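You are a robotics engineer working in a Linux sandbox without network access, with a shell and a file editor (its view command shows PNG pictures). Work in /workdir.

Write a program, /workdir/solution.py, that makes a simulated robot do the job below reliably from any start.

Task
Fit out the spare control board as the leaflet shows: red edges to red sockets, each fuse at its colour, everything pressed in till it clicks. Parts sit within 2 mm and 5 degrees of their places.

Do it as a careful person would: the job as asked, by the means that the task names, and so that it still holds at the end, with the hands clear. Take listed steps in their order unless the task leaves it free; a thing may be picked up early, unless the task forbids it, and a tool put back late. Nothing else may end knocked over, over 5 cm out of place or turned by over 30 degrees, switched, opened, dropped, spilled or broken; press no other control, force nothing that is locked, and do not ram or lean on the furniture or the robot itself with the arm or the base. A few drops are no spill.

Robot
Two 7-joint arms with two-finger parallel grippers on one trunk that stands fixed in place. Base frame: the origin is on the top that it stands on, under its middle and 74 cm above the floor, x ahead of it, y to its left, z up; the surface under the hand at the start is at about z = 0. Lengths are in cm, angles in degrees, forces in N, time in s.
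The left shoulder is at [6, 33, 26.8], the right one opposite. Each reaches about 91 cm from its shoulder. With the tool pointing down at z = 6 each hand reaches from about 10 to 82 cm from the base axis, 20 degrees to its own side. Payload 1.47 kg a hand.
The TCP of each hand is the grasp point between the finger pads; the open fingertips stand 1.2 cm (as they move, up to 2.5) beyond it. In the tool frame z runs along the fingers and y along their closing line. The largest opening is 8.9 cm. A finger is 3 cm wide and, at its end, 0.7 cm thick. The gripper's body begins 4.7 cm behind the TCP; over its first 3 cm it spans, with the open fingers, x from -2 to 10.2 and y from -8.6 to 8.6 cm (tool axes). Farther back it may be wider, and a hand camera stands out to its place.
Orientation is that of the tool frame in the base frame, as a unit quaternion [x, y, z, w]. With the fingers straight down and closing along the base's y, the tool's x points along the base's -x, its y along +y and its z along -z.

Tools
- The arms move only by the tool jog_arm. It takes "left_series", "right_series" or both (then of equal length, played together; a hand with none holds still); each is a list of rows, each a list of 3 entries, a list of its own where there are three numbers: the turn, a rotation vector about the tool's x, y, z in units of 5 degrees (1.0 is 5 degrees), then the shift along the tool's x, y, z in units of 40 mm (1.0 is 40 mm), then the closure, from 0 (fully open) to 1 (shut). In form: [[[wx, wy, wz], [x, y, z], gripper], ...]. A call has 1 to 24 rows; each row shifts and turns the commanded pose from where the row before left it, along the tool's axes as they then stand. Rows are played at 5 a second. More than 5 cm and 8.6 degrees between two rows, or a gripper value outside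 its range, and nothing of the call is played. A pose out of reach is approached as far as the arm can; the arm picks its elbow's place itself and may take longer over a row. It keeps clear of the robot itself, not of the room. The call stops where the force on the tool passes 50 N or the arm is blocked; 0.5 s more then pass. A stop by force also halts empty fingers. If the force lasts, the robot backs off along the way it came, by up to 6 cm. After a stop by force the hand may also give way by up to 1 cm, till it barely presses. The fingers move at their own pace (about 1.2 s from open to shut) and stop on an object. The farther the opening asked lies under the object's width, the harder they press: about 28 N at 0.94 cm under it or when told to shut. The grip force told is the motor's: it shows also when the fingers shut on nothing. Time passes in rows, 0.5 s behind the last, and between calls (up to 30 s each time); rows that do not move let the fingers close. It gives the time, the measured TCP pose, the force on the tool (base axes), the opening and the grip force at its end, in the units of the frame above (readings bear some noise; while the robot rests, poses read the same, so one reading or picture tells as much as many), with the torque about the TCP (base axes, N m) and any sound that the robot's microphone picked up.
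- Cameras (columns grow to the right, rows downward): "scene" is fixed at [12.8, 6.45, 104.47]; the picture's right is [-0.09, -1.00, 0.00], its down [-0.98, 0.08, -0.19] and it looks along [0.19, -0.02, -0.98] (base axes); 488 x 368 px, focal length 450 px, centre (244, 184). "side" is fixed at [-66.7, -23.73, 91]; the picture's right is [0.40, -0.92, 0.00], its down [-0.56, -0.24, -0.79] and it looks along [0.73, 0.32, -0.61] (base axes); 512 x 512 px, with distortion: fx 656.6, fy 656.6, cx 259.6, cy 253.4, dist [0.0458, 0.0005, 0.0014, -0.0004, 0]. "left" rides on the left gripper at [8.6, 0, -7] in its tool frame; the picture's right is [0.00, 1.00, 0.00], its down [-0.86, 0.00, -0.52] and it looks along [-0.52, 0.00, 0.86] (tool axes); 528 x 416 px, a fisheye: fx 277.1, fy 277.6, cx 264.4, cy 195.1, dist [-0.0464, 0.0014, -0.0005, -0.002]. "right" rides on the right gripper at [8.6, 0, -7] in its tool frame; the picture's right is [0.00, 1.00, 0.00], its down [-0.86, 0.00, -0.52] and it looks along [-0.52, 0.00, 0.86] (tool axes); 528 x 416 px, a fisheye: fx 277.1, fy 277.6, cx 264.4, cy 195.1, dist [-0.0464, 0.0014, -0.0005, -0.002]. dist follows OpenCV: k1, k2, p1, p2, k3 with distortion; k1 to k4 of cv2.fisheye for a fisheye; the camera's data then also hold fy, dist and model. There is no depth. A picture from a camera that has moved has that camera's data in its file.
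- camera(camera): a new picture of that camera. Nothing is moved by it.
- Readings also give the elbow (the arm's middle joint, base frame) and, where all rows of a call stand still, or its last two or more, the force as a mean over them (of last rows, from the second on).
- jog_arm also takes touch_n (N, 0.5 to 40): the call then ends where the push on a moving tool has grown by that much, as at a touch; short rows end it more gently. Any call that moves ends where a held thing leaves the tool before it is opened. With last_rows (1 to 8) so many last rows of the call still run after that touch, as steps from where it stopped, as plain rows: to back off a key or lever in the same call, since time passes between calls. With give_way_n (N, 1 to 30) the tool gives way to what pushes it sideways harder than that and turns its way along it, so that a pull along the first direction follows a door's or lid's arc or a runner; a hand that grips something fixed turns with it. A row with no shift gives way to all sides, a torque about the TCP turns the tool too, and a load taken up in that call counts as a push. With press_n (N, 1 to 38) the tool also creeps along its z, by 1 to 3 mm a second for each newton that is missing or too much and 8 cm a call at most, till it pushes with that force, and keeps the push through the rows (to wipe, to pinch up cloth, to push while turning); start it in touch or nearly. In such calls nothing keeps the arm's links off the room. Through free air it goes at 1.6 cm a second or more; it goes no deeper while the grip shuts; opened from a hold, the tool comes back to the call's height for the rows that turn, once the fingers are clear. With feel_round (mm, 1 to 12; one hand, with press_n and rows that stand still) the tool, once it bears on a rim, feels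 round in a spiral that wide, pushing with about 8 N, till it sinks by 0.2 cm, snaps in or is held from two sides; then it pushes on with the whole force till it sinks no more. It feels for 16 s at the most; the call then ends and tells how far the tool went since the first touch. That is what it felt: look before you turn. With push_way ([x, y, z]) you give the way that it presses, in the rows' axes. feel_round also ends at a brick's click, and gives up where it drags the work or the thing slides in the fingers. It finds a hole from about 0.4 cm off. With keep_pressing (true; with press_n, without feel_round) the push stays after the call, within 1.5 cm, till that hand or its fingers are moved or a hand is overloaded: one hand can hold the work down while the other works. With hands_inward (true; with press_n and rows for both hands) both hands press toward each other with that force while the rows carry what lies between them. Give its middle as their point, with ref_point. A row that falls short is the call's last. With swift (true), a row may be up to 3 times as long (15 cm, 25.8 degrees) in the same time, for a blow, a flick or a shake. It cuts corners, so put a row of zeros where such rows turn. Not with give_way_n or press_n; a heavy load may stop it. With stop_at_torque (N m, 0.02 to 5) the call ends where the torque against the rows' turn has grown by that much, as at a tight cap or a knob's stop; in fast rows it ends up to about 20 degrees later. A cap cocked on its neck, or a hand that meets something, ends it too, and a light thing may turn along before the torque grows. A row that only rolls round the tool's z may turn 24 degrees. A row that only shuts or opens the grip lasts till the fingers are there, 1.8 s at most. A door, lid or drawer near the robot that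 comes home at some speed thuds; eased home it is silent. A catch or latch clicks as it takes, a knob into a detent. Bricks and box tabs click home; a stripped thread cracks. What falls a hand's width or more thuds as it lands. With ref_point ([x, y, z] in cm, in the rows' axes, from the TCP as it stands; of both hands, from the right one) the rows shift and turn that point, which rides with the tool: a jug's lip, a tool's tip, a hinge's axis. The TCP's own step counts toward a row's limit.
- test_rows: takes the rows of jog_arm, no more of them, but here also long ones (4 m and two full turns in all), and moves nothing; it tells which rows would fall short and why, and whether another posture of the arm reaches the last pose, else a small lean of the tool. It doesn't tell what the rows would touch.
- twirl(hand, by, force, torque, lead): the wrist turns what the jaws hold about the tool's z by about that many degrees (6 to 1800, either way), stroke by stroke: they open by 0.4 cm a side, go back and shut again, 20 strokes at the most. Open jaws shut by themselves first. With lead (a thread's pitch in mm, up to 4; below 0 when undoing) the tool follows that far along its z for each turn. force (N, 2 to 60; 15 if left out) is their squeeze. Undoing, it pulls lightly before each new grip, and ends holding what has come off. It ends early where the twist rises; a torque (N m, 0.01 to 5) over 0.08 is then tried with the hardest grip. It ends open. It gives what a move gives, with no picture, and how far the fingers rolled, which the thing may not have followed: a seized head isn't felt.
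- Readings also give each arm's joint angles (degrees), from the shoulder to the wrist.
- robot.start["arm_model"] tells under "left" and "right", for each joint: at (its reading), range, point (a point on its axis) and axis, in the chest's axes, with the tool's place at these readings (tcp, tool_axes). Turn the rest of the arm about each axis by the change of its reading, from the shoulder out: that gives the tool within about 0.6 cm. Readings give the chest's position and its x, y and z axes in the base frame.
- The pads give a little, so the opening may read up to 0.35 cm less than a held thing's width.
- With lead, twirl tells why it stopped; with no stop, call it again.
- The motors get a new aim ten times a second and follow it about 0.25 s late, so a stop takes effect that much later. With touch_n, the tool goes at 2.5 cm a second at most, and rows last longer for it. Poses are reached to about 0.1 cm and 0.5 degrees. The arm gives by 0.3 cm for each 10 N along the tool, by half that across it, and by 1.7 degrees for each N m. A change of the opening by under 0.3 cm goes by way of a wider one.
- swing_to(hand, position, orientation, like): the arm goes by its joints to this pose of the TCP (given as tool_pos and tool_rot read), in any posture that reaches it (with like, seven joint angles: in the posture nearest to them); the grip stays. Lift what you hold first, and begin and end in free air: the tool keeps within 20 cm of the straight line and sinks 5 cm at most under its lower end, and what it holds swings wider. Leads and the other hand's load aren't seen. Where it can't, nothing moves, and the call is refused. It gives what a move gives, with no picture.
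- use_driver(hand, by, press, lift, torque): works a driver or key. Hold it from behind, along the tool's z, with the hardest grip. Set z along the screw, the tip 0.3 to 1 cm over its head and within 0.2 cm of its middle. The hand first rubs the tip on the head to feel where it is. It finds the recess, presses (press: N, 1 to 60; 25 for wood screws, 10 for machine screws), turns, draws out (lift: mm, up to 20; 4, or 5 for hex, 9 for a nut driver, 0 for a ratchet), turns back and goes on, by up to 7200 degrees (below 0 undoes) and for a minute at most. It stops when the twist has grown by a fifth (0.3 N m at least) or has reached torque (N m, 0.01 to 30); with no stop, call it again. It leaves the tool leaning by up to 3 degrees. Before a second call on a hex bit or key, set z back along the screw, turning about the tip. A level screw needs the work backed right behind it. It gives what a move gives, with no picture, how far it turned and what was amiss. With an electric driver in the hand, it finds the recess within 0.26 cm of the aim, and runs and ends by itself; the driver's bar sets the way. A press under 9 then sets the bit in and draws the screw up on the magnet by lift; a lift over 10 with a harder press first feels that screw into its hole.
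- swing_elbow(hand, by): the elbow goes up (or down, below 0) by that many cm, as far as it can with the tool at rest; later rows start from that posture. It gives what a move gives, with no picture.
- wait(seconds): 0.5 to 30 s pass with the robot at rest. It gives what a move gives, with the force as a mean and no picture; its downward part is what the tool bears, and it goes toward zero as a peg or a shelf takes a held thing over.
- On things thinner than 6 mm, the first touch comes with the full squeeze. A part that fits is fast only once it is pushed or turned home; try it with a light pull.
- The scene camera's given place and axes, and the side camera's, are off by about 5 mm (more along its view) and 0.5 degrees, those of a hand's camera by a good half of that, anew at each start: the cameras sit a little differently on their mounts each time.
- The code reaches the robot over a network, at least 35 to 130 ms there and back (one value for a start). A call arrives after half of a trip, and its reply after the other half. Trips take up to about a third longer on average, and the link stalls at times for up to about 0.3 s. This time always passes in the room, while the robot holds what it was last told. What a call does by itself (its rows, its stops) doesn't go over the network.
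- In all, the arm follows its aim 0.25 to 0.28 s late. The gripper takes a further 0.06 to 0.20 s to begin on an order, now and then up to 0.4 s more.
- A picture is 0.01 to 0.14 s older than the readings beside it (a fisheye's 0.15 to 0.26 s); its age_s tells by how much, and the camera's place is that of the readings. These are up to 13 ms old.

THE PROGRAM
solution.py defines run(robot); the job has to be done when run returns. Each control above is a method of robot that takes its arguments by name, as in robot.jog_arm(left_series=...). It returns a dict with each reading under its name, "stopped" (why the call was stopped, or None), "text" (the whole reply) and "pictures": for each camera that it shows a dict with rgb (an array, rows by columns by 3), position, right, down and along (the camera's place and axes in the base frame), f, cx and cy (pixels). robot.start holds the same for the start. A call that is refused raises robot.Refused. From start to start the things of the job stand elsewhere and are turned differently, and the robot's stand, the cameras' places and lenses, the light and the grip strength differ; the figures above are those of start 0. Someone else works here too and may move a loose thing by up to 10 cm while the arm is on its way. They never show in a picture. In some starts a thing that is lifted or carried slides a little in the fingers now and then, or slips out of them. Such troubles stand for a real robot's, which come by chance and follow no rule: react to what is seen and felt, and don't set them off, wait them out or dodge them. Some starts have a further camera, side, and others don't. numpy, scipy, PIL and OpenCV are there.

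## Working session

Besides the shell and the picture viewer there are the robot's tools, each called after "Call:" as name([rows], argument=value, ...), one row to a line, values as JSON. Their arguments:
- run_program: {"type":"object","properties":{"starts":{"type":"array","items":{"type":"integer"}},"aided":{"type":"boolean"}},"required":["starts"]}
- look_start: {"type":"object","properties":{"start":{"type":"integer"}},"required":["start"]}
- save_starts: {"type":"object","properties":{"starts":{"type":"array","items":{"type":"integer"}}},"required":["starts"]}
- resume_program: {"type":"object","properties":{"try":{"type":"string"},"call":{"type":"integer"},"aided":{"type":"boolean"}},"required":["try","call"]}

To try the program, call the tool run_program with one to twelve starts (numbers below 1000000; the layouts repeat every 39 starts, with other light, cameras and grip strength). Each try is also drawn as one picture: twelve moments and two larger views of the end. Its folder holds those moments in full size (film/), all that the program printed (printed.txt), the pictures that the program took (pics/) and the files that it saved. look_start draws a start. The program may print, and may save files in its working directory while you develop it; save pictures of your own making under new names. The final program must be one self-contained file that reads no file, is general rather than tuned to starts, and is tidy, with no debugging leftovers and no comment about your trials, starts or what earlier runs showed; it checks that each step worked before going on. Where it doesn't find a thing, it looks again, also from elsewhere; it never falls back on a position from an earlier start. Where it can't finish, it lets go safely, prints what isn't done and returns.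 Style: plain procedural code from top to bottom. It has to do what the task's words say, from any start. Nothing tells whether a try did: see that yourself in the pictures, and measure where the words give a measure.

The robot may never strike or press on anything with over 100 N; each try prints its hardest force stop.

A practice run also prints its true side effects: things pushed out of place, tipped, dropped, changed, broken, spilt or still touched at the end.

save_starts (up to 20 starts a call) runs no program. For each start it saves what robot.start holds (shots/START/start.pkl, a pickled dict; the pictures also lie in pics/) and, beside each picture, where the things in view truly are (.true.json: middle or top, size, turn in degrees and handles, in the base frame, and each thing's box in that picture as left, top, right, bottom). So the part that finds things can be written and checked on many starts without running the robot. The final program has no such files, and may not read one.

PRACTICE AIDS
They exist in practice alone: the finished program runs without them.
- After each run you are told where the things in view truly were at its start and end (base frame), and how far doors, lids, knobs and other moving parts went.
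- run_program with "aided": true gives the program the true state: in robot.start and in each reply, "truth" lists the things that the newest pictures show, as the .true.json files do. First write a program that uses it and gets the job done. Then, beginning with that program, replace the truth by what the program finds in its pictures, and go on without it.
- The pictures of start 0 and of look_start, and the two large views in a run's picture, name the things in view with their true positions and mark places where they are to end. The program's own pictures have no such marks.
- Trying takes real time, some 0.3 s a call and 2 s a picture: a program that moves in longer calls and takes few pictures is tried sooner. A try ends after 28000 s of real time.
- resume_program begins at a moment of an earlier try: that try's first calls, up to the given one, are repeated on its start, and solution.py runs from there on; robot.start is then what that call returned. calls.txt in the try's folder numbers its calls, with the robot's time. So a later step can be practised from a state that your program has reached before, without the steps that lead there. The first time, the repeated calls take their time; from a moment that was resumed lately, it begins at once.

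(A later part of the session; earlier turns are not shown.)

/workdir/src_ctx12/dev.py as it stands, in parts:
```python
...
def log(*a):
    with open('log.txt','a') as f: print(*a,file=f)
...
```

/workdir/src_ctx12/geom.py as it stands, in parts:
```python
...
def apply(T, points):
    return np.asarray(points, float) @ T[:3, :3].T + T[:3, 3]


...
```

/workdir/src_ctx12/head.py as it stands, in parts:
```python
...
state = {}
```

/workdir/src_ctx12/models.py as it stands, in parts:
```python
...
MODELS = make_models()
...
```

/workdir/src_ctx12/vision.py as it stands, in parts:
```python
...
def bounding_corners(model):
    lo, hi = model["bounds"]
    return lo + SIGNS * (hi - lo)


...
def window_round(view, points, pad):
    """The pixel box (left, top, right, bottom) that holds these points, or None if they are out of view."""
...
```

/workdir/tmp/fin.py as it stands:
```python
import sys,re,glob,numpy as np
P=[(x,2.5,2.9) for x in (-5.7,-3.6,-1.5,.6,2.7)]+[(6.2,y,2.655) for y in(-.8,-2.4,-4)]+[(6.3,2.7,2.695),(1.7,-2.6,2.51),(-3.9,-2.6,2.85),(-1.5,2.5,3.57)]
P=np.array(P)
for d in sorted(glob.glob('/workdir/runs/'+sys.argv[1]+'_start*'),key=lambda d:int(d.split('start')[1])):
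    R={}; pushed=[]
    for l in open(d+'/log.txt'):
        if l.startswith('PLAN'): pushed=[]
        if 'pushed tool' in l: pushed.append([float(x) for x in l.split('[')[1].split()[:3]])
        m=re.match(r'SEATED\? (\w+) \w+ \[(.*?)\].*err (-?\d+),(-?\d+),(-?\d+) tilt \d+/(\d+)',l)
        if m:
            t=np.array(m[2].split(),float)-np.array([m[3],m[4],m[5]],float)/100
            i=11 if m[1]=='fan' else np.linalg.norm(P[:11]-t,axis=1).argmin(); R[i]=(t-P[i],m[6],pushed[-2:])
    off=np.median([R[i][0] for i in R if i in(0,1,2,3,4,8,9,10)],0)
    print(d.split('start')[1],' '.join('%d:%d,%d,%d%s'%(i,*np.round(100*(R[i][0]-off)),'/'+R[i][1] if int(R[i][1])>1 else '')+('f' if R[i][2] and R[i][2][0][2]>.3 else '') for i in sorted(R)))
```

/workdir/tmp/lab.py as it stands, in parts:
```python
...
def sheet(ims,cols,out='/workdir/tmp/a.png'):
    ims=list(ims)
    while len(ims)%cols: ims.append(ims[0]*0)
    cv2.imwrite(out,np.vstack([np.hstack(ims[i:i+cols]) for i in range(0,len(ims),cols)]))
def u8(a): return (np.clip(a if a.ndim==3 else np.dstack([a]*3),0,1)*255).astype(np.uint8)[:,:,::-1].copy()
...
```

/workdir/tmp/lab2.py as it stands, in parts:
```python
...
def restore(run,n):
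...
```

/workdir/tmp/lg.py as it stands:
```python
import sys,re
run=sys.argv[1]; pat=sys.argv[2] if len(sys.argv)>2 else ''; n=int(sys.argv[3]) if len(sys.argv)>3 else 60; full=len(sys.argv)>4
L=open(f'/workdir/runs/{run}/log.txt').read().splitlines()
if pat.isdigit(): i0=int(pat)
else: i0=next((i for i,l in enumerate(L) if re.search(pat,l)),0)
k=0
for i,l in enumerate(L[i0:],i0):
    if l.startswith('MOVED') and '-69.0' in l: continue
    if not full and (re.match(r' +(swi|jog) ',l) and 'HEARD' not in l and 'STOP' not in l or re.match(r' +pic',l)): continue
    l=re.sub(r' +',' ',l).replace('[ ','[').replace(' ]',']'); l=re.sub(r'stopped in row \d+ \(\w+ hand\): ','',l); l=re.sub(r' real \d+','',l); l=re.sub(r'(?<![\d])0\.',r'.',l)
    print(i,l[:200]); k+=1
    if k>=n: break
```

```bash
cd /workdir; python tmp/sm.py 033 | cut -c1-260; grep -c FORCED runs/033_*/log.txt; grep -n "fan bridge\|FORCED\|MISHAP" runs/033_start97/log.txt | cut -c1-200 | tail -22
```

```text
033_start78 76:axis Fl oo!SI | 117:axis Fl oo!SI | 164:axis Fr oo!SI | 210:axis Fl oo!SIx4 | 265:extr Fl bboo!S[5id] | 324:red dr  | 353:red Hl  | 402:red Hl Ii | 501:red Hr oo!S | 569:blue Hl ooo!S | 643:yell Hr oo!SI | 712:term Fl oo!SI | 757:radi Fl Roo!S |
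033_start85 78:axis Fr oo!SI | 128:axis Fl oo!SIIIi | 175:axis Fl oo!SI | 216:axis Fl oo!S | 259:extr Fl bIx4 | 293:extr Fl oo!SIi | 342:red Hr oo!SI | 412:blue Hr oo!S | 473:yell Hl Moo!SS | 543:yell Fr (pop)oo!S | 587:term Fr oo!SI | 629:radi Fr oo!S | 669:h
033_start88 79:axis Fr oo!SI | 125:axis Fl oo!SII | 175:axis Hr oo!S | 235:axis Fr oo!SiIII | 303:extr Fl oo!SIi | 352:red Hr oo!SI | 429:blue Fr (slip)MII | 475:blue dr  | 496:blue Hr Roo!S | 559:yell Hr oo!SS | 640:yell Fl (pop)oo!S | 676:term Fl oo!SI | 716
033_start92 84:axis Fl oo!SI | 126:axis Fl oo!SI | 173:axis Hl oo!SI | 243:axis Hl oo!SIi | 317:extr Fl oo!SIi | 362:red dl  | 386:red Hl oo!SI | 452:blue dl  | 481:blue Hl oo!SI | 547:yell Hl oo!SS | 627:yell Fr (pop)oo!SI | 672:term Fr oo!SI | 715:radi Fr oo
033_start97 85:axis Fr oo!SI | 130:axis Fr oo!SI | 173:axis Fr oo!SI | 217:axis Fl oo!SIi | 264:extr Fl oo!SS | 311:extr Fl (pop)oo!SIi | 353:red Hr oo!SI | 427:blue Hl oo!SS | 504:blue Fr (pop)oo!S | 543:yell dr  | 567:yell Hr oo!S | 625:term Fl oo!SI | 666:r
033_start99 138:axis Fl oo!S | 170:axis Hr oo!S | 232:axis Hl oo!S | 294:axis Fl oo!SIx4 | 351:extr Fl oo!SIiI | 396:red dl bIi | 421:red dl  | 444:red Hl oo!S | 515:blue Hr oo!SS | 588:blue Fl (pop)oo!S | 624:yell dl  | 650:yell Hl oo!S | 713:term Fr oo!SI | 
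033_start102 80:axis Fl oo!SI | 124:axis Fl oo!SI | 168:axis Hl ox4!SI | 264:axis Fl Roo!S | 309:extr Fl oo!SIi | 355:red Hr oo!SI | 422:blue Hr oo!SI | 492:yell dl  | 515:yell Hr bI | 540:yell Hr Roo!SS | 615:yell Fl (pop)oo!S | 658:term Fl oo!SI | 701:radi F
033_start104 69:axis Fl oo!SI | 118:axis Hr oo!SI | 185:axis Fl oo!SI | 228:axis Fl oo!SiIIi | 284:extr Fl oo!SIi | 328:red dl bIi | 347:red Hl RRoo!SI | 421:blue Hr oo!SS | 495:blue Fl (pop)oo!S | 531:yell Hr oo!SI | 610:term Fl oo!SI | 650:radi Fl MI | 678:r
033_start111 77:axis Hl oo!SI | 154:axis Fl oo!SI | 200:axis Fl oo!SIII | 245:axis Fr oo!S | 292:extr Hr oo!SIi | 360:red Fr oo!SS | 421:red Fr b[7id] | 459:blue Hl bI | 480:blue Hl oo!S | 550:yell Hr oo!SI | 613:term Fl oo!SI | 653:radi Fl oo!S | 693:host Fl 
033_start113 77:axis Fr oo!SI | 120:axis Fl oo!SI | 164:axis Fl oo!SI | 206:axis Fl oo!SIx4 | 257:extr Fr oo!SIi | 308:red dl  | 335:red Hl Roo!SI | 411:blue Hl oo!S | 474:yell Hl  | 508:yell Hl oo!SI | 575:term Fr oo!SI | 623:radi dr  | 646:radi Fr (slip)I | 
033_start116 73:axis Fr oo!SS | 121:axis Fl (pop)oo!SI | 165:axis Fr oo!SI | 215:axis Hl Roo!SI | 293:axis Fl oo!S | 339:extr Fr oo!SIi | 391:red Hr oo!SI | 458:blue Fl (slip)I | 486:blue dl bI | 510:blue dl bI | 532:blue dl bI | 554:blue dl bI | 575:blue dl b
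runs/033_start102/log.txt:3
runs/033_start104/log.txt:3
runs/033_start111/log.txt:3
runs/033_start113/log.txt:0
runs/033_start116/log.txt:3
runs/033_start78/log.txt:0
runs/033_start85/log.txt:3
runs/033_start88/log.txt:3
runs/033_start92/log.txt:3
runs/033_start97/log.txt:3
runs/033_start99/log.txt:3
1090:  identify at [6.   2.2  2.26] [7.6 0.  1.1 0.1 5.5 0.  0.5 0.  0.8] fan bridge [-1.53  2.47  3.8 ] up [-0.01  0.02  1.  ] [err 1,-2,0 tilt 1/0] sh 0.88 fi 0.70 hue 0.85 lead 0.00 g 5016 GOOD
1096:  identify at [1.2  0.6  2.26] [8.3 0.  1.2 0.  6.6 0.1 0.7 0.  0.2] fan bridge [-1.51  2.48  3.79] up [ 0. -0.  1.] [err 3,-1,-1 tilt 0/0] sh 0.90 fi 0.75 hue 0.87 lead 0.00 g 4608 GOOD
1097:  identify at [-0.8   3.    2.26] [6.1 0.  0.2 0.  3.3 0.1 1.1 0.  0.1] fan bridge [-1.51  2.48  3.79] up [-0.  0.  1.] [err 3,-1,-1 tilt 0/0] sh 0.90 fi 0.75 hue 0.87 lead 0.00 g 4608 GOOD
1098:  identify at [4.   3.8  2.26] [5.  0.  1.8 0.1 3.1 0.  0.4 0.  0.9] fan bridge [-1.51  2.48  3.79] up [ 0. -0.  1.] [err 3,-1,-1 tilt 0/0] sh 0.90 fi 0.75 hue 0.87 lead 0.00 g 4608 GOOD
1099:  identify at [ 2.   -1.8   2.26] [6.8 0.  1.  0.  5.8 0.  0.1 0.  0.3] fan bridge [-1.51  2.48  3.79] up [ 0. -0.  1.] [err 3,-1,-1 tilt 0/0] sh 0.90 fi 0.75 hue 0.87 lead 0.00 g 4607 GOOD
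1110:  identify at [-5.6   2.6   2.26] [7.5 0.  0.3 0.  5.1 0.  0.9 0.  0.1] fan bridge [-1.53  2.48  3.77] up [ 0. -0.  1.] [err 1,0,-3 tilt 0/0] sh 0.92 fi 0.73 hue 0.87 lead 0.00 g 6768 GOOD
1111:  identify at [-7.6   1.4   2.26] [7.3 0.  0.6 0.  5.4 0.  0.4 0.  0. ] fan bridge [-1.54  2.49  3.76] up [ 0. -0.  1.] [err -1,0,-4 tilt 0/0] sh 0.92 fi 0.72 hue 0.87 lead 0.00 g 6751 GOOD
1112:  identify at [-2.8   3.    2.26] [7.8 0.  0.2 0.  5.  0.2 0.9 0.  0.1] fan bridge [-1.52  2.48  3.78] up [ 0. -0.  1.] [err 2,-1,-2 tilt 0/0] sh 0.92 fi 0.73 hue 0.87 lead 0.00 g 6775 GOOD
1113:  identify at [-1.2   1.4   2.26] [6.9 0.  0.1 0.  5.4 0.1 0.4 0.  0.1] fan bridge [-1.52  2.48  3.78] up [-0.  0.  1.] [err 2,-1,-2 tilt 0/0] sh 0.92 fi 0.73 hue 0.87 lead 0.00 g 6775 GOOD
1121:  identify at [1.2  2.6  2.26] [7.5 0.  2.1 0.  5.9 0.  0.6 0.  0.7] fan bridge [-1.51  2.46  3.77] up [ 0.01 -0.01  1.  ] [err 3,-3,-3 tilt 1/0] sh 0.91 fi 0.72 hue 0.86 lead 0.00 g 2981 GOOD
1122:  identify at [3.6  3.   2.26] [8.6 0.  3.9 0.1 7.4 0.  0.1 0.  1.9] fan bridge [-1.51  2.46  3.77] up [-0.01  0.01  1.  ] [err 3,-3,-3 tilt 1/0] sh 0.91 fi 0.72 hue 0.86 lead 0.00 g 2981 GOOD
1123:  identify at [3.6  1.   2.26] [8.9 0.  4.  0.  8.2 0.  0.1 0.  1.4] fan bridge [-1.51  2.46  3.77] up [-0.01  0.01  1.  ] [err 3,-3,-3 tilt 1/0] sh 0.91 fi 0.72 hue 0.86 lead 0.00 g 2981 GOOD
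1124:  identify at [-1.2   1.4   2.26] [5.8 0.  0.1 0.  4.  0.  0.7 0.  0. ] fan bridge [-1.51  2.46  3.77] up [ 0.01 -0.01  1.  ] [err 3,-3,-3 tilt 1/0] sh 0.91 fi 0.72 hue 0.86 lead 0.00 g 2981 GOOD
1150:  identify at [4.   2.2  2.26] [7.3 0.  1.  0.  6.3 0.  0.1 0.  0.5] fan bridge [-1.52  2.47  3.75] up [-0.    0.01  1.  ] [err 2,-2,-5 tilt 0/0] sh 0.92 fi 0.73 hue 0.85 lead 0.00 g 5298 GOOD
1151:  identify at [-1.6   2.6   2.26] [7.8 0.  0.  0.  5.7 0.  0.7 0.  0. ] fan bridge [-1.52  2.47  3.75] up [ 0.   -0.01  1.  ] [err 2,-2,-5 tilt 0/0] sh 0.92 fi 0.73 hue 0.85 lead 0.00 g 5298 GOOD
1152:  identify at [2.4 7.4 0.7] [5.1 0.  0.  0.  1.  0.  0.  0.  0. ] fan bridge [-1.52  2.47  3.75] up [ 0.   -0.01  1.  ] [err 2,-2,-5 tilt 0/0] sh 0.92 fi 0.73 hue 0.85 lead 0.00 g 5297 GOOD
1158:  identify at [-3.6   2.2   2.26] [8.7 0.  0.2 0.  6.3 0.1 1.  0.  0. ] fan bridge [-1.53  2.47  3.76] up [-0.   -0.01  1.  ] [err 1,-2,-4 tilt 0/0] sh 0.94 fi 0.78 hue 0.86 lead 0.00 g 6617 GOOD
1159:  identify at [3.6  2.2  2.26] [9.1 0.  2.3 0.1 8.2 0.  0.1 0.  0.9] fan bridge [-1.52  2.47  3.76] up [-0.   -0.01  1.  ] [err 1,-2,-4 tilt 0/0] sh 0.94 fi 0.78 hue 0.86 lead 0.00 g 6616 GOOD
1168:  identify at [0.8  3.   2.26] [6.3 0.  0.2 0.  4.  0.  1.  0.  0.2] fan bridge [-1.51  2.46  3.75] up [-0.01  0.01  1.  ] [err 3,-3,-5 tilt 1/0] sh 0.91 fi 0.74 hue 0.85 lead 0.00 g 5258 GOOD
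1169:  identify at [4.   3.4  2.26] [4.7 0.  0.5 0.  2.8 0.  0.6 0.  0.3] fan bridge [-1.39  1.91  3.89] up [-0.16  0.55 -0.82] [err 15,-58,9 tilt 145/0] sh 0.37 fi -0.03 hue 0.95 lead 0.00 g 884 bad
1170:  identify at [-0.4   1.    2.26] [6.3 0.  0.1 0.  4.7 0.  0.6 0.  0. ] fan bridge [-1.51  2.46  3.75] up [-0.01  0.01  1.  ] [err 3,-3,-5 tilt 1/0] sh 0.91 fi 0.74 hue 0.85 lead 0.00 g 5258 GOOD
1171:  identify at [4.   1.4  2.26] [6.  0.  0.3 0.  4.6 0.  0.5 0.  0. ] fan bridge [-1.51  2.46  3.75] up [-0.01  0.01  1.  ] [err 3,-3,-5 tilt 1/0] sh 0.91 fi 0.74 hue 0.85 lead 0.00 g 5268 GOOD
```

```bash
cd /workdir && n=$(grep -n "PLAN fan" runs/033_start97/log.txt | head -1 | cut -d: -f1); python tmp/lg.py 033_start97 $((n-1)) 40; python tmp/sm.py 033 116 113 104 111| cut -c200-
```

```text
937 PLAN fan bridge [-1.99 11.93 2.05] up [-.01 .02 1.] [err 12,4,5 tilt 1/2] FIT left cost .86 grip 1,1 bite 1.01 tip [.03 . 1.98] lean -1 -> -1 to [-1.5 2.5 1.58]
950  refit fan bridge [-2.06 11.9 2.02] up [. .02 1.] [err 5,1,2 tilt 1/2] moved [-.03 .1 -.03 .71 -.06 -.2] sh .91 fi .81 hue .85 lead .00 g 3611 GOOD
953  refit fan bridge [-2.06 11.92 2.04] up [. .02 1.] [err 4,3,5 tilt 1/2] moved [.02 -. .02 -.08 -.06 .04] sh .89 fi .82 hue .87 lead .00 g 3973 GOOD
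955  at grasp tool off [.03 -.02 .01 .02 .16 -.26]
959  swi l t 1237.6 [-1.49 2.6 11.98] lean 1 gap .01 F [.1, .3, -1.8] dq 1 STOP stopped (left hand): the held thing left the tool
960  TRAVEL left stopped zone [24. -17. 4. 154. -. 44. -61.] [2.41 5.2 4.09] [24. -16. 4. 154. . 43. -61.] [1.91 5.27 4.09]
975  identify at [2. 5.8 1.3] [8.5 . 1.9 . 6.3 .1 1. . .2] fan bridge [-1.51 3.69 3.04] up [.03 -.87 -.5] [err 3,120,-76 tilt 120/0] sh -.45 fi -.89 hue .67 lead .00 g -728 bad
981  identify at [-3.2 2.6 2.26] [8.7 . 1.1 . 5.5 . 2. . .2] fan bridge [-1.51 2.42 3.76] up [-. -.01 1.] [err 3,-7,-4 tilt 0/0] sh .90 fi .73 hue .83 lead .00 g 12017 GOOD
991  identify at [4. 4.2 2.26] [4.8 . 1.8 .2 2.8 . .4 . .7] fan bridge [-.8 2.39 3.58] up [-.08 -.04 1.] [err 73,-10,-21 tilt 5/0] sh .80 fi .53 hue .77 lead .00 g 4999 GOOD
992  identify at [1.2 3.8 2.26] [9. . 3.5 . 7.2 . 1.3 . .7] fan bridge [-1.59 2.47 3.77] up [-. .01 1.] [err -5,-2,-3 tilt 1/0] sh .94 fi .83 hue .77 lead .00 g 8147 GOOD
993  identify at [1.2 1. 2.26] [5.5 . 2.5 . 4. . .9 . .8] fan bridge [-1.59 2.47 3.77] up [-. .01 1.] [err -5,-2,-3 tilt 1/0] sh .94 fi .83 hue .77 lead .00 g 8147 GOOD
998  identify at [-1.64 2.56 14.97] [. . 1.] fan bridge [-1.51 2.5 3.79] up [. .01 1.] [err 3,1,-1 tilt 0/0] sh .91 fi .70 hue .86 lead .00 g 4092 GOOD
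999  identify at [-1.64 2.56 14.97] [. . 1.] fan bridge [-1.51 2.5 3.79] up [-. -.01 1.] [err 3,1,-1 tilt 0/0] sh .91 fi .70 hue .86 lead .00 g 4091 GOOD
1000  identify at [-1.64 2.56 14.97] [. . 1.] fan bridge [-1.51 2.5 3.79] up [-. -.01 1.] [err 3,1,-1 tilt 0/0] sh .91 fi .70 hue .86 lead .00 g 4092 GOOD
1005  identify at [-3.2 2.6 2.26] [8. . .4 . 5.4 .2 1.3 . .1] fan bridge [-1.52 2.48 3.75] up [. . 1.] [err 2,-1,-5 tilt 0/0] sh .94 fi .77 hue .85 lead .00 g 6233 GOOD
1006  identify at [-7.6 1.4 2.26] [7.3 . .4 . 5.3 . .4 . .1] fan bridge [-1.52 2.48 3.74] up [-. -. 1.] [err 2,-1,-5 tilt 0/0] sh .94 fi .77 hue .85 lead .00 g 6233 GOOD
1007  identify at [-1.2 1.4 2.26] [7.2 . .2 . 5.5 .3 .5 . .1] fan bridge [-1.52 2.48 3.75] up [-. -. 1.] [err 2,-1,-5 tilt 0/0] sh .94 fi .77 hue .85 lead .00 g 6233 GOOD
1013  identify at [1.2 3. 2.26] [7.7 . 1.4 . 6. . .5 . .5] fan bridge [-1.51 2.2 3.66] up [-.01 .5 .86] [err 3,-29,-14 tilt 30/0] sh .56 fi .19 hue .84 lead .00 g 1449 bad
1014  identify at [3.6 3. 2.26] [8.9 . 3.3 .1 6.9 . .4 . 1.8] fan bridge [-1.51 2.44 3.77] up [-.01 .02 1.] [err 3,-5,-3 tilt 1/0] sh .90 fi .71 hue .86 lead .00 g 3525 GOOD
1015  identify at [-.8 3. 2.26] [5.7 . .2 . 4.1 . .5 . .1] fan bridge [-1.51 2.44 3.77] up [-.01 .02 1.] [err 3,-5,-3 tilt 1/0] sh .90 fi .71 hue .86 lead .00 g 3525 GOOD
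1016  identify at [-.4 .6 2.26] [5.9 . .1 . 3.7 . .7 . .1] fan bridge [-1.51 2.44 3.77] up [-.01 .02 1.] [err 3,-5,-3 tilt 1/0] sh .90 fi .71 hue .86 lead .00 g 3526 GOOD
1027  identify at [1.2 2.2 2.26] [8.4 . 2.1 . 6. . 1.1 . .5] fan bridge [-1.54 2.45 3.76] up [. -.01 1.] [err 0,-4,-4 tilt 1/0] sh .93 fi .80 hue .87 lead .00 g 4702 GOOD
1028  identify at [3.6 3.4 2.26] [8.6 . 3.4 . 7.8 . . . 1.3] fan bridge [-1.54 2.45 3.76] up [-. .01 1.] [err 0,-4,-4 tilt 1/0] sh .93 fi .80 hue .87 lead .00 g 4702 GOOD
1029  identify at [-3.2 3. 2.26] [6.6 . .4 . 4.3 . .9 . .2] fan bridge [-1.54 2.45 3.76] up [-. .01 1.] [err 0,-4,-4 tilt 1/0] sh .93 fi .80 hue .87 lead .00 g 4702 GOOD
1038  identify at [.8 3. 2.26] [7. . .8 . 4.7 . 1. . .4] fan bridge [-1.51 2.47 3.79] up [.01 -.01 1.] [err 3,-2,-1 tilt 1/0] sh .86 fi .68 hue .86 lead .00 g 3111 GOOD
1039  identify at [3.6 3.4 2.26] [7.1 . 2.4 .1 5.2 . .7 . 1.5] fan bridge [-1.51 2.47 3.79] up [-.01 .01 1.] [err 3,-2,-1 tilt 1/0] sh .86 fi .68 hue .86 lead .00 g 3111 GOOD
1046  identify at [-6.8 2.2 2.26] [5.5 . .3 . 4.4 . .1 . .1] fan bridge [-1.5 2.49 3.79] up [. . 1.] [err 4,0,-1 tilt 0/0] sh .89 fi .71 hue .85 lead .00 g 3469 GOOD
1047  identify at [-6.8 .2 2.26] [4.6 . .2 . 3.5 . .2 . .1] fan bridge [-1.5 2.49 3.79] up [-. -. 1.] [err 4,0,-1 tilt 0/0] sh .89 fi .71 hue .85 lead .00 g 3469 GOOD
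1048  identify at [-3.2 2.6 2.26] [6.4 . .5 . 4.2 . 1. . .1] fan bridge [-1.5 2.49 3.79] up [. . 1.] [err 4,0,-1 tilt 0/0] sh .89 fi .71 hue .85 lead .00 g 3472 GOOD
1064 holder score .66 [.6, .56, .56, .71] [22.72 1.74 .01] {'left': array([.11, -.16, .5 , -.09, .18, .21]), 'right': array([-.06, -.53, -.07, -.22, .07, -.01])}
1065 holder score .64 [.69, .77, .69, .68] [-25.89 -2.82 -.01] {'left': array([.11, -.16, .5 , -.09, .18, .21]), 'right': array([-.06, -.53, -.07, -.22, .07, -.01])}
1071  identify at [-7.2 3.4 2.25] [7.5 . 1.1 . 6.5 . .1 . .2] fan bridge [-1.48 2.46 3.78] up [-. .01 1.] [err 5,-3,-1 tilt 1/0] sh .93 fi .72 hue .86 lead .00 g 4957 GOOD
1072  identify at [-3.2 3.4 2.26] [6.4 . .5 . 5.2 . .3 . .1] fan bridge [-1.48 2.46 3.78] up [-. .01 1.] [err 5,-3,-1 tilt 1/0] sh .93 fi .72 hue .86 lead .00 g 4958 GOOD
1073  identify at [-1.2 3.4 2.26] [6.1 . .5 . 4.3 .1 .7 . .2] fan bridge [-1.48 2.46 3.78] up [-. .01 1.] [err 5,-3,-1 tilt 1/0] sh .93 fi .72 hue .86 lead .00 g 4958 GOOD
1079  identify at [-3.2 2.6 2.26] [6.6 . .6 . 4.4 . 1.2 . .2] fan bridge [-1.49 2.46 3.8] up [.01 -.01 1.] [err 5,-3,1 tilt 1/0] sh .90 fi .71 hue .86 lead .00 g 3552 GOOD
1080  identify at [-7.2 3.8 2.25] [4.8 . .5 . 4. . . . .2] fan bridge [-1.49 2.46 3.8] up [-.01 .01 1.] [err 5,-3,1 tilt 1/0] sh .90 fi .71 hue .86 lead .00 g 3547 GOOD
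1086  identify at [4. 1.4 2.26] [6.9 . .3 . 5. . .7 . .1] fan bridge [-1.53 2.47 3.8] up [-.01 .02 1.] [err 1,-2,0 tilt 1/0] sh .88 fi .70 hue .85 lead .00 g 5016 GOOD
1087  identify at [-.4 3. 2.26] [7.8 . .6 . 5.8 . 1. . .2] fan bridge [-1.53 2.47 3.8] up [.01 -.02 1.] [err 1,-2,0 tilt 1/0] sh .88 fi .70 hue .85 lead .00 g 5016 GOOD
1088  identify at [4.4 3.4 2.26] [7.4 . .7 . 5.3 . .7 . .4] fan bridge [-1.53 2.47 3.8] up [-.01 .02 1.] [err 1,-2,0 tilt 1/0] sh .88 fi .70 hue .85 lead .00 g 5016 GOOD
1089  identify at [6. 2.2 2.26] [7.6 . 1.1 .1 5.5 . .5 . .8] fan bridge [-1.53 2.47 3.8] up [-.01 .02 1.] [err 1,-2,0 tilt 1/0] sh .88 fi .70 hue .85 lead .00 g 5016 GOOD
31:yell Hr oo!SI | 610:term Fl oo!SI | 650:radi Fl MI | 678:radi Fl oo!SS | 723:host Fl oo!S | 764:fan Fl oo!S
r oo!SI | 613:term Fl oo!SI | 653:radi Fl oo!S | 693:host Fl oo!S | 733:fan Fl oo!S
I | 575:term Fr oo!SI | 623:radi dr  | 646:radi Fr (slip)I | 677:radi Fr oo!S | 719:host Fr oo!S | 755:fan Fr oo!S
:blue dl bI | 532:blue dl bI | 554:blue dl bI | 575:blue dl bIII | 640:blue dl bI | 660:blue dr MI | 686:blue dl bI | 719:blue dr  | 746:blue Hr oo!SS | 823:blue Fl (pop)oo!SI | 866:yell Hr Roo!S | 930:term Fl oo!S | 967:radi Fl oo!S | 1009:host Fl oo!S | 1045:fan Fl oo!S
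```

```bash
cd /workdir && python tmp/lg.py 033_start116 457 62; python tmp/fin.py 033
```

```text
457  refit blue fuse [35.04 18.36 .24] up [.01 -1. .] [err -7,4,-6 tilt 90/90] moved [. . .01 -1.37 -.69 .35] sh .86 fi .74 hue .94 lead .00 g 456 GOOD
458 PLAN blue fuse [35.04 18.36 .24] up [.01 -1. .] [err -7,4,-6 tilt 90/90] FIT left cost 7.76 grip 1,0 bite .19 tip [. -1.27 1.07] lean 62 -> -28 to [6.2 -2.4 1.75]
464  refit blue fuse [34.99 18.35 .24] up [-. -1. .] [err -11,3,-6 tilt 90/90] moved [-.01 .04 -. -.54 -.03 -.6] sh .95 fi .83 hue .94 lead .00 g 294 GOOD
467  refit blue fuse [34.98 18.36 .24] up [. -1. .] [err -12,4,-6 tilt 90/90] moved [.01 . -. .05 .15 -.04] sh .92 fi .77 hue .95 lead .00 g 340 GOOD
469  at grasp tool off [.09 -.06 -.13 .01 -.2 .16]
473  swi l t 585.0 [23.63 12.99 12.37] lean 50 gap .01 F [.2, -.1, .0] dq 2 STOP stopped (left hand): the held thing left the tool
474  TRAVEL left stopped zone [85. 22. -30. 121. -69. 36. 62.] [5.68 4.48 4.1] [80. -27. -26. 167. -63. 39. -75.] [3.56 5.95 4.1]
484  identify at [11.6 17.4 .7] [3.6 . .1 . .1 . . 1.9 .] blue fuse [11.77 17.26 .24] up [-.07 -.99 .09] [err -4,-2,-6 tilt 85/90] sh .94 fi .80 hue .95 lead .00 g 264 GOOD
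485  refit blue fuse [11.77 17.26 .26] up [-.01 -1. .09] [err -4,-2,-4 tilt 85/90] moved [. -.01 .02 -3.69 .29 .26] sh .94 fi .78 hue .95 lead .00 g 263 GOOD
486 PLAN blue fuse [11.77 17.26 .26] up [-.01 -1. .09] [err -4,-2,-4 tilt 85/90] down left cost 10.68 grip 1,0 bite .31 tip [. -.04 .65] lean 0 -> 5 to [-25.1 9.33 .24]
495  refit blue fuse [11.8 17.22 .28] up [. -1. .08] [err -1,-5,-3 tilt 85/90] moved [-.04 -.02 .02 -.39 .07 -.15] sh .73 fi .71 hue .95 lead .00 g 31 GOOD
498  refit blue fuse [11.8 17.22 .28] up [-. -1. .08] [err -1,-6,-3 tilt 85/90] moved [-. . -. .04 .05 -.02] sh -.02 fi -.37 hue .07 lead .00 g 0 bad
508  identify at [12. 17.8 .7] [2.6 . . . .1 . . 1.3 .] blue fuse [11.76 17.31 .19] up [-.06 .99 .11] [err -5,3,-11 tilt 84/90] sh .93 fi .80 hue .95 lead .00 g 197 GOOD
509  refit blue fuse [11.77 17.3 .25] up [-. .99 .1] [err -4,2,-5 tilt 84/90] moved [-.01 -.01 .07 3.16 .3 .46] sh .92 fi .78 hue .95 lead .00 g 194 GOOD
510 PLAN blue fuse [11.77 17.3 .25] up [-. .99 .1] [err -4,2,-5 tilt 84/90] down left cost 11.05 grip 1,0 bite .30 tip [. .04 .81] lean -1 -> 5 to [-23.94 9.68 .24]
517  refit blue fuse [11.77 17.24 .27] up [-. .99 .1] [err -4,-4,-3 tilt 84/90] moved [-.06 -. .02 .19 .08 .25] sh .72 fi .67 hue .95 lead .00 g 32 GOOD
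520  refit blue fuse [11.76 17.23 .27] up [. 1. .1] [err -4,-4,-3 tilt 84/90] moved [-. . -. .02 .05 .07] sh .06 fi .01 hue .06 lead .00 g 0 bad
530  identify at [12. 17.8 .7] [2.9 . . . . . . 1. .] blue fuse [11.75 17.3 .18] up [.04 -.99 .14] [err -6,2,-12 tilt 82/90] sh .92 fi .82 hue .95 lead .00 g 223 GOOD
531  refit blue fuse [11.77 17.3 .26] up [. -.99 .13] [err -4,3,-4 tilt 83/90] moved [.01 -.02 .09 2.36 .45 .08] sh .90 fi .78 hue .95 lead .00 g 219 GOOD
532 PLAN blue fuse [11.77 17.3 .26] up [. -.99 .13] [err -4,3,-4 tilt 83/90] down left cost 11.37 grip 1,0 bite .30 tip [. -.09 .63] lean 0 -> 7 to [-29.71 9.7 .24]
539  refit blue fuse [11.79 17.21 .28] up [-. -.99 .13] [err -2,-7,-2 tilt 83/90] moved [-.09 -.01 .02 .21 .1 -.22] sh .77 fi .70 hue .95 lead .00 g 36 GOOD
542  refit blue fuse [11.78 17.21 .28] up [-. -.99 .13] [err -3,-7,-2 tilt 83/90] moved [. . . .02 -.02 .08] sh .01 fi -.11 hue .06 lead .00 g 0 bad
552  identify at [12. 17.8 .7] [2.6 . . . . . . 1.4 .] blue fuse [11.75 17.35 .12] up [-.02 .99 .13] [err -6,7,-19 tilt 83/90] sh .93 fi .84 hue .95 lead .00 g 238 GOOD
553  refit blue fuse [11.79 17.35 .25] up [-. .99 .11] [err -2,7,-5 tilt 84/90] moved [-. -.05 .14 1.26 .69 .33] sh .90 fi .79 hue .95 lead .00 g 229 GOOD
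554 PLAN blue fuse [11.79 17.35 .25] up [-. .99 .11] [err -2,7,-5 tilt 84/90] down left cost 11.55 grip 1,0 bite .31 tip [. .08 .63] lean 0 -> 7 to [-30.69 11.5 .24]
560  refit blue fuse [11.8 17.26 .27] up [. .99 .11] [err 0,-2,-4 tilt 84/90] moved [-.09 -.01 .02 .19 .12 .09] sh .74 fi .72 hue .95 lead .00 g 36 GOOD
563  refit blue fuse [11.8 17.25 .28] up [. .99 .11] [err -1,-2,-2 tilt 84/90] moved [-.01 . .02 .04 .09 .02] sh -1.82 fi -.11 hue .05 lead .00 g 0 bad
573  identify at [12. 17.8 .7] [2.8 . . . . . . 1.6 .] blue fuse [11.8 17.3 .24] up [-.03 1. -.01] [err -1,2,-6 tilt 90/90] sh .93 fi .81 hue .95 lead .00 g 228 GOOD
574  refit blue fuse [11.79 17.3 .24] up [-. 1. -.] [err -2,3,-6 tilt 90/90] moved [. . -.01 1.73 -.45 .25] sh .93 fi .81 hue .95 lead .00 g 228 GOOD
575 PLAN blue fuse [11.79 17.3 .24] up [-. 1. -.] [err -2,3,-6 tilt 90/90] down left cost 12.46 grip 1,0 bite .26 tip [. .32 2.05] lean -15 -> -15 to [-27.51 9.56 .24]
582  refit blue fuse [11.78 17.29 .24] up [. 1. -.] [err -3,1,-6 tilt 90/90] moved [-.02 .01 -. .18 .03 .15] sh .50 fi .48 hue .51 lead .00 g 0 bad
596  identify at [11.6 -15.4 .71] [5.3 . .1 . .5 . .8 . .] radio module [11.39 -15.37 .67] up [-. -.01 1.] [err -2,6,-4 tilt 0/0] sh .89 fi .70 hue .75 lead .81 g 639 GOOD
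597  refit radio module [11.4 -15.37 .68] up [-. -. 1.] [err -2,6,-2 tilt 0/0] moved [-. -. .01 .26 -.02 .09] sh .89 fi .70 hue .75 lead .81 g 641 GOOD
630  identify at [23.6 13.8 .7] [7.2 . 1. 4.9 . . . . 1.6] terminal block [23.37 13.78 1.08] up [-. .03 1.] [err -6,3,-3 tilt 2/0] sh .93 fi .74 hue .94 lead .00 g 1029 GOOD
631  refit terminal block [23.38 13.78 1.1] up [-. .01 1.] [err -5,3,-1 tilt 1/0] moved [. -.04 .02 -1.41 .16 -.] sh .93 fi .72 hue .94 lead .00 g 1020 GOOD
638  identify at [12. 17.8 .7] [2.8 . . . .1 . . 1.7 .] blue fuse [11.79 17.3 .22] up [-.03 1. .03] [err -2,2,-8 tilt 88/90] sh .94 fi .75 hue .95 lead .00 g 209 GOOD
639  refit blue fuse [11.78 17.29 .24] up [-. 1. .] [err -2,2,-6 tilt 90/90] moved [-.01 .01 .05 1.79 1.6 .05] sh .94 fi .76 hue .95 lead .00 g 209 GOOD
640 PLAN blue fuse [11.78 17.29 .24] up [-. 1. .] [err -2,2,-6 tilt 90/90] down left cost 11.45 grip 1,0 bite .30 tip [. -.05 .71] lean 0 -> 0 to [-22.74 12.08 .24]
645  refit blue fuse [11.81 17.28 .24] up [. 1. -.] [err 0,0,-6 tilt 90/90] moved [-.01 -.02 . .23 .1 -.24] sh .78 fi .76 hue .95 lead .00 g 40 GOOD
648  refit blue fuse [11.8 17.28 .24] up [. 1. -.] [err 0,0,-6 tilt 90/90] moved [-. . -. .01 -.01 .1] sh -.33 fi -.35 hue .08 lead .00 g 0 bad
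658  identify at [12. 17.8 .7] [2.7 . . . . . . 1.7 .] blue fuse [11.79 17.31 .24] up [-.03 1. -.03] [err -1,3,-7 tilt 92/90] sh .95 fi .81 hue .95 lead .00 g 231 GOOD
659  refit blue fuse [11.8 17.3 .25] up [-. 1. -.] [err -1,2,-6 tilt 90/90] moved [-.01 -. -.02 1.5 -1.78 -.08] sh .95 fi .82 hue .95 lead .00 g 231 GOOD
660 PLAN blue fuse [11.8 17.3 .25] up [-. 1. -.] [err -1,2,-6 tilt 90/90] down right cost 13.46 grip 1,0 bite .25 tip [. .34 2.5] lean -15 -> -15 to [20.72 -12.5 .25]
672  refit blue fuse [11.76 17.28 .25] up [. 1. -.] [err -5,0,-6 tilt 90/90] moved [-.02 .03 -. .15 -.21 .13] sh .92 fi .74 hue .95 lead .00 g 54 GOOD
673  jog r t 843.1 [11.64 18.17 4.8] lean 15 gap 2.68 F [.3, -.7, -.5] STOP touch
678 MOVED leaflet ([61.2, 10.3, 13.3], -92.0) ([61.4, 10.4, 13.3], -92.0)
684  identify at [11.6 17.8 .7] [3. . . . .1 . . 1.6 .] blue fuse [11.79 17.23 .28] up [-.03 -.99 .12] [err -1,-4,-2 tilt 83/90] sh .94 fi .84 hue .95 lead .00 g 282 GOOD
685  refit blue fuse [11.8 17.23 .28] up [-.01 -.99 .12] [err -1,-4,-2 tilt 83/90] moved [. -.01 -. -1.45 -.06 -.13] sh .94 fi .83 hue .95 lead .00 g 285 GOOD
686 PLAN blue fuse [11.8 17.23 .28] up [-.01 -.99 .12] [err -1,-4,-2 tilt 83/90] down left cost 17.27 grip 1,0 bite .29 tip [. -.07 .79] lean -1 -> 6 to [-28.09 11.64 .24]
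699  refit blue fuse [11.82 17.2 .28] up [-. -.99 .12] [err 1,-8,-3 tilt 83/90] moved [-.04 -.01 -. -.32 .06 -.9] sh .78 fi .73 hue .95 lead .00 g 40 GOOD
702  refit blue fuse [11.82 17.19 .28] up [-. -.99 .12] [err 1,-9,-3 tilt 83/90] moved [-.01 . -. .02 .08 .06] sh -1.59 fi .11 hue .06 lead .00 g 0 bad
717  identify at [11.6 17.4 .7] [4. . .1 . .1 . . 2. .] blue fuse [11.78 17.25 .22] up [.04 .99 .1] [err -2,-3,-8 tilt 84/90] sh .91 fi .70 hue .95 lead .00 g 302 GOOD
718  refit blue fuse [11.78 17.26 .26] up [. 1. .09] [err -3,-2,-4 tilt 85/90] moved [. -. .05 -1.97 .42 .45] sh .91 fi .71 hue .95 lead .00 g 302 GOOD
719 PLAN blue fuse [11.78 17.26 .26] up [. 1. .09] [err -3,-2,-4 tilt 85/90] down right cost 11.95 grip 1,0 bite .30 tip [. .04 .71] lean 0 -> 5 to [-1.65 12.17 .24]
729  refit blue fuse [11.79 17.25 .26] up [-. 1. .09] [err -1,-3,-4 tilt 85/90] moved [-.01 -.01 -. -.27 .13 .03] sh .83 fi .68 hue .95 lead .00 g 77 GOOD
732  refit blue fuse [11.79 17.24 .26] up [. 1. .08] [err -2,-4,-5 tilt 85/90] moved [-.01 . -. .03 .18 .04] sh .56 fi .37 hue .95 lead .00 g 8 GOOD
734  at grasp tool off [-.03 -.11 -.02 .18 -.48 -.09]
741  held change [-.01 .02 -.01 -.01 .38 -.04] slid .00 sh .73 fi .59 hue .94 lead .00 g 90 GOOD was [err 4,-1,0 tilt 90/95] now [err 2,0,0 tilt 90/95]
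743  jog r t 939.3 [-1.99 12.94 2.84] lean 5 gap 1.86 F [-.4, -.2, .7] STOP touch
746 PLAN blue fuse [-2.05 13.04 .32] up [. 1. -.] [err -9,-5,-148 tilt 90/95] HAND right cost 6.41 grip 1,0 bite .26 tip [. -.11 -.46] lean -5 | left cost .96 grip 1,1 bite .46 tip [-.35 . 1.45] lean -5 m
751  refit blue fuse [-2.07 13.07 .23] up [. 1. -.01] [err 0,8,-7 tilt 90/90] moved [.03 .03 -.08 -.14 .08 -.89] sh .94 fi .86 hue .94 lead .00 g 253 GOOD
754  refit blue fuse [-2.06 13.09 .24] up [-. 1. -.01] [err 1,9,-6 tilt 91/90] moved [.02 -.02 .01 -.26 .23 .05] sh .94 fi .84 hue .94 lead .00 g 260 GOOD
78 0:-7,-4,-1 1:-5,-3,0 2:-3,-1,0 3:0,1,0 4:1,2,0 5:1,3,-6f 6:2,7,-6f 7:-4,5,4f 8:2,7,0 9:0,10,-1f 10:1,-2,4f 11:-2,-1,13
85 0:0,2,0 1:0,0,0 2:0,0,0 3:0,-1,0 4:0,-1,-1f 5:-1,-2,-6f 6:8,-2,-6/2f 7:-2,-2,4f 8:0,-2,0 9:-2,9,-1f 10:-1,1,4f 11:0,0,13
88 0:0,2,-1 1:0,1,-1 2:0,0,-1 3:0,0,1 4:0,-1,1 5:9,-3,-5f 6:9,-3,-4f 7:8,-3,-5f 8:0,-2,2 9:-1,-1,-1f 10:-2,11,4 11:0,0,13
92 0:-6,2,0 1:-3,0,0 2:-1,0,0f 3:1,-2,0 4:3,-3,0 5:-10,0,-5f 6:-10,-9,-5f 7:-11,-5,-5f 8:3,-4,1 9:1,0,0f 10:-5,2,-6f 11:-2,0,13
97 0:0,1,-1 1:1,1,0 2:0,-1,0 3:1,-1,0 4:0,-1,0 5:-1,-3,-5f 6:-12,-3,-4f 7:8,-3,-5f 8:0,-4,1 9:-1,9,-1f 10:-2,11,5f
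99 0:-5,-1,0 1:-2,-1,0 2:0,0,0 3:2,0,0 4:5,-1,0 5:-6,5,-6f 6:0,2,-6f 7:-6,-1,-6f 8:5,1,0 9:-1,7,10/4f 10:0,1,5f 11:0,-1,13
102 0:0,-2,-1 1:0,-1,0 2:0,0,0 3:-1,0,0 4:0,1,0 5:10,1,-4f 6:10,1,-4/2f 7:1,1,-4f 8:-1,1,2 9:1,10,-1f 10:1,-2,-5f 11:0,0,13
104 0:-3,2,0 1:-1,0,0 2:1,0,0f 3:4,-2,0 4:5,-4,0 5:-7,-1,-5f 6:-1,-3,-5f 7:-10,-6,-5f 8:6,-4,1 9:-4,6,9/3f 10:-3,2,4f 11:1,-1,13
111 0:1,-3,0 1:0,-2,0 2:0,-1,1 3:0,0,1 4:0,1,0 5:2,3,-4f 6:-7,3,-4f 7:3,3,-4f 8:0,3,2 9:2,0,0f 10:3,8,-4 11:0,-1,13
113 0:5,4,0 1:7,2,0 2:2,8,0 3:-3,0,0 4:0,-2,1 5:-6,-7,-6f 6:-8,-3,-6f 7:-2,-5,-6f 8:0,-3,0f 9:-3,0,-1f 10:-2,-3,-5f 11:3,8,14
116 0:0,-3,0 1:0,-2,0 2:0,-1,0 3:0,1,1 4:0,2,0 5:12,4,-4f 6:13,4,-5f 7:4,5,-5f 8:-1,5,0 9:3,1,0f 10:3,-2,-5f 11:0,0,14
```

```bash
cd /workdir && grep -n "STOP" runs/033_*/log.txt | grep -v "touch\|sank\|left the tool" | cut -c1-250 | sed 's/  */ /g' | head -20; python tmp/lg.py 033_start104 649 22
```

```text
runs/033_start104/log.txt:665: jog l t 798.5 [25.24 1.1 4.56] lean 5 gap 0.02 F [0.1, -1.8, 0.7] STOP stopped in row 1 (left hand): the force on the tool passed its limit at 50 N (the readings are from after the stop) real 1331
649  refit radio module [24.76 .51 1.48] up [.04 -.11 .99] [err 0,4,-3 tilt 7/7] moved [.03 . -. .07 -1.92 -.1] sh .88 fi .78 hue .76 lead .89 g 723 GOOD
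650 PLAN radio module [24.76 .51 1.48] up [.04 -.11 .99] [err 0,4,-3 tilt 7/7] FIT left cost 2.29 grip 1,0 bite .29 tip [. .47 1.16] lean -6 -> 1 to [1.7 -2.6 1.8]
655  refit radio module [24.77 .49 1.48] up [.01 -.11 .99] [err 1,2,-3 tilt 7/7] moved [-. .01 . .11 -1.6 -.93] sh .87 fi .74 hue .74 lead .81 g 348 GOOD
658  refit radio module [24.78 .5 1.48] up [.01 -.11 .99] [err 1,3,-3 tilt 7/7] moved [. -.01 . .04 .07 -.12] sh .75 fi .49 hue .74 lead .84 g 144 GOOD
660  at grasp tool off [-.03 -. -. .12 -.17 .02]
662  jog l t 797.1 [25.21 1.08 4.37] lean 5 gap 1.61 F [1.1, .5, .3] STOP touch
663  pushed tool off [-.03 .01 -. .12 -.17 .02]
664  jog l t 798.5 [25.24 1.1 4.56] lean 5 gap .02 F [.1, -1.8, .7] STOP the force on the tool passed its limit at 50 N (the readings are from after the stop)
670 MOVED module holder ([20.9, -.4, .7], -135.0) ([20.9, -.3, .7], -135.0)
676  identify at [24.8 1.4 1.31] [2.7 . .3 . .3 . .9 . .3] radio module [24.67 .34 1.47] up [.04 -.16 .99] [err 5,2,-4 tilt 9/9] sh .81 fi .67 hue .72 lead .89 g 641 GOOD
677  refit radio module [24.66 .35 1.47] up [.02 -.16 .99] [err 4,2,-4 tilt 9/9] moved [.02 . . .2 -1.01 -.21] sh .82 fi .65 hue .73 lead .89 g 638 GOOD
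678 PLAN radio module [24.66 .35 1.47] up [.02 -.16 .99] [err 4,2,-4 tilt 9/9] FIT left cost 2.43 grip 1,0 bite .27 tip [. -.8 1.26] lean -14 -> -5 to [1.7 -2.6 1.8]
683  refit radio module [24.67 .35 1.47] up [.01 -.16 .99] [err 5,3,-3 tilt 9/9] moved [. -.01 . .02 -.41 -.27] sh .73 fi .60 hue .74 lead .80 g 204 GOOD
686  refit radio module [24.71 .39 1.47] up [.01 -.17 .99] [err 8,7,-4 tilt 10/9] moved [.01 -.05 -.01 .31 -.25 -.15] sh .70 fi .45 hue .74 lead .87 g 196 GOOD
688  at grasp tool off [-.02 .02 .01 .09 .15 .16]
691  pushed tool off [-.01 .01 -.21 .2 .04 .16]
697  held change [-.04 -. -.05 . -.44 -.02] slid .00 sh .93 fi .77 hue .62 lead .85 g 176 GOOD was [err 4,6,-1 tilt 0/4] now [err 4,2,4 tilt 0/4]
698  over seat: tool off [.01 .02 2.83 -.41 -.02 .26] board seen [-.03 . -. -.05 .05 .03]
701  held change [-. -. -.01 . -.39 -.] slid .00 sh .91 fi .77 hue .62 lead .85 g 161 GOOD was [err -2,9,7 tilt 0/4] now [err -2,9,8 tilt 0/4]
702  over seat: tool off [.03 -.01 1.08 -.36 -.16 -.24] board seen [. -. -.02 -.02 .07 .02]
704  at grasp tool off [-.02 -. .75 -.34 .32 .27]
705  jog l t 844.3 [1.68 -3.13 5.74] lean 4 gap 1.47 F [1.2, -.7, -1.2] STOP touch
```

```bash
cd /workdir && sed -n 494,499p runs/033_start116/log.txt | cut -c1-110; cat > tmp/t4.py <<'E'
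exec(open('/workdir/tmp/lab2.py').read())
run='033_start116'; L=open(f'runs/{run}/log.txt').read().splitlines(); ims=[]
for i in (495,498,582,672):
    n=next(int(x.split()[1]) for x in L[i::-1] if x.startswith('  pic')); v=restore(run,n); im=u8(v['rgb'])
    p=[p for p in state['parts'] if p['kind']=='blue fuse'][0]; w=window_round(v,apply(p['pose'],bounding_corners(MODELS['blue fuse'])),2); cv2.rectangle(im,w[:2],w[2:],(0,0,255),1); ims.append(im)
sheet(ims,2)
E
python tmp/t4.py
```

```text
     jog l t 610.5 [11.88 16.98  6.83] lean 0 gap 2.67 F [-0.7, 0.1, -0.4]    real 1068
  pic 81 left
  refit blue fuse [11.8  17.22  0.28] up [ 0.   -1.    0.08] [err -1,-5,-3 tilt 85/90] moved [-0.04 -0.02  0.0
     jog l t 613.3 [11.8  16.99  3.81] lean 0 gap 2.67 F [-0.1, -0.3, -0.1]    real 1073
  pic 82 left
  refit blue fuse [11.8  17.22  0.28] up [-0.   -1.    0.08] [err -1,-6,-3 tilt 85/90] moved [-0.    0.   -0. 
```

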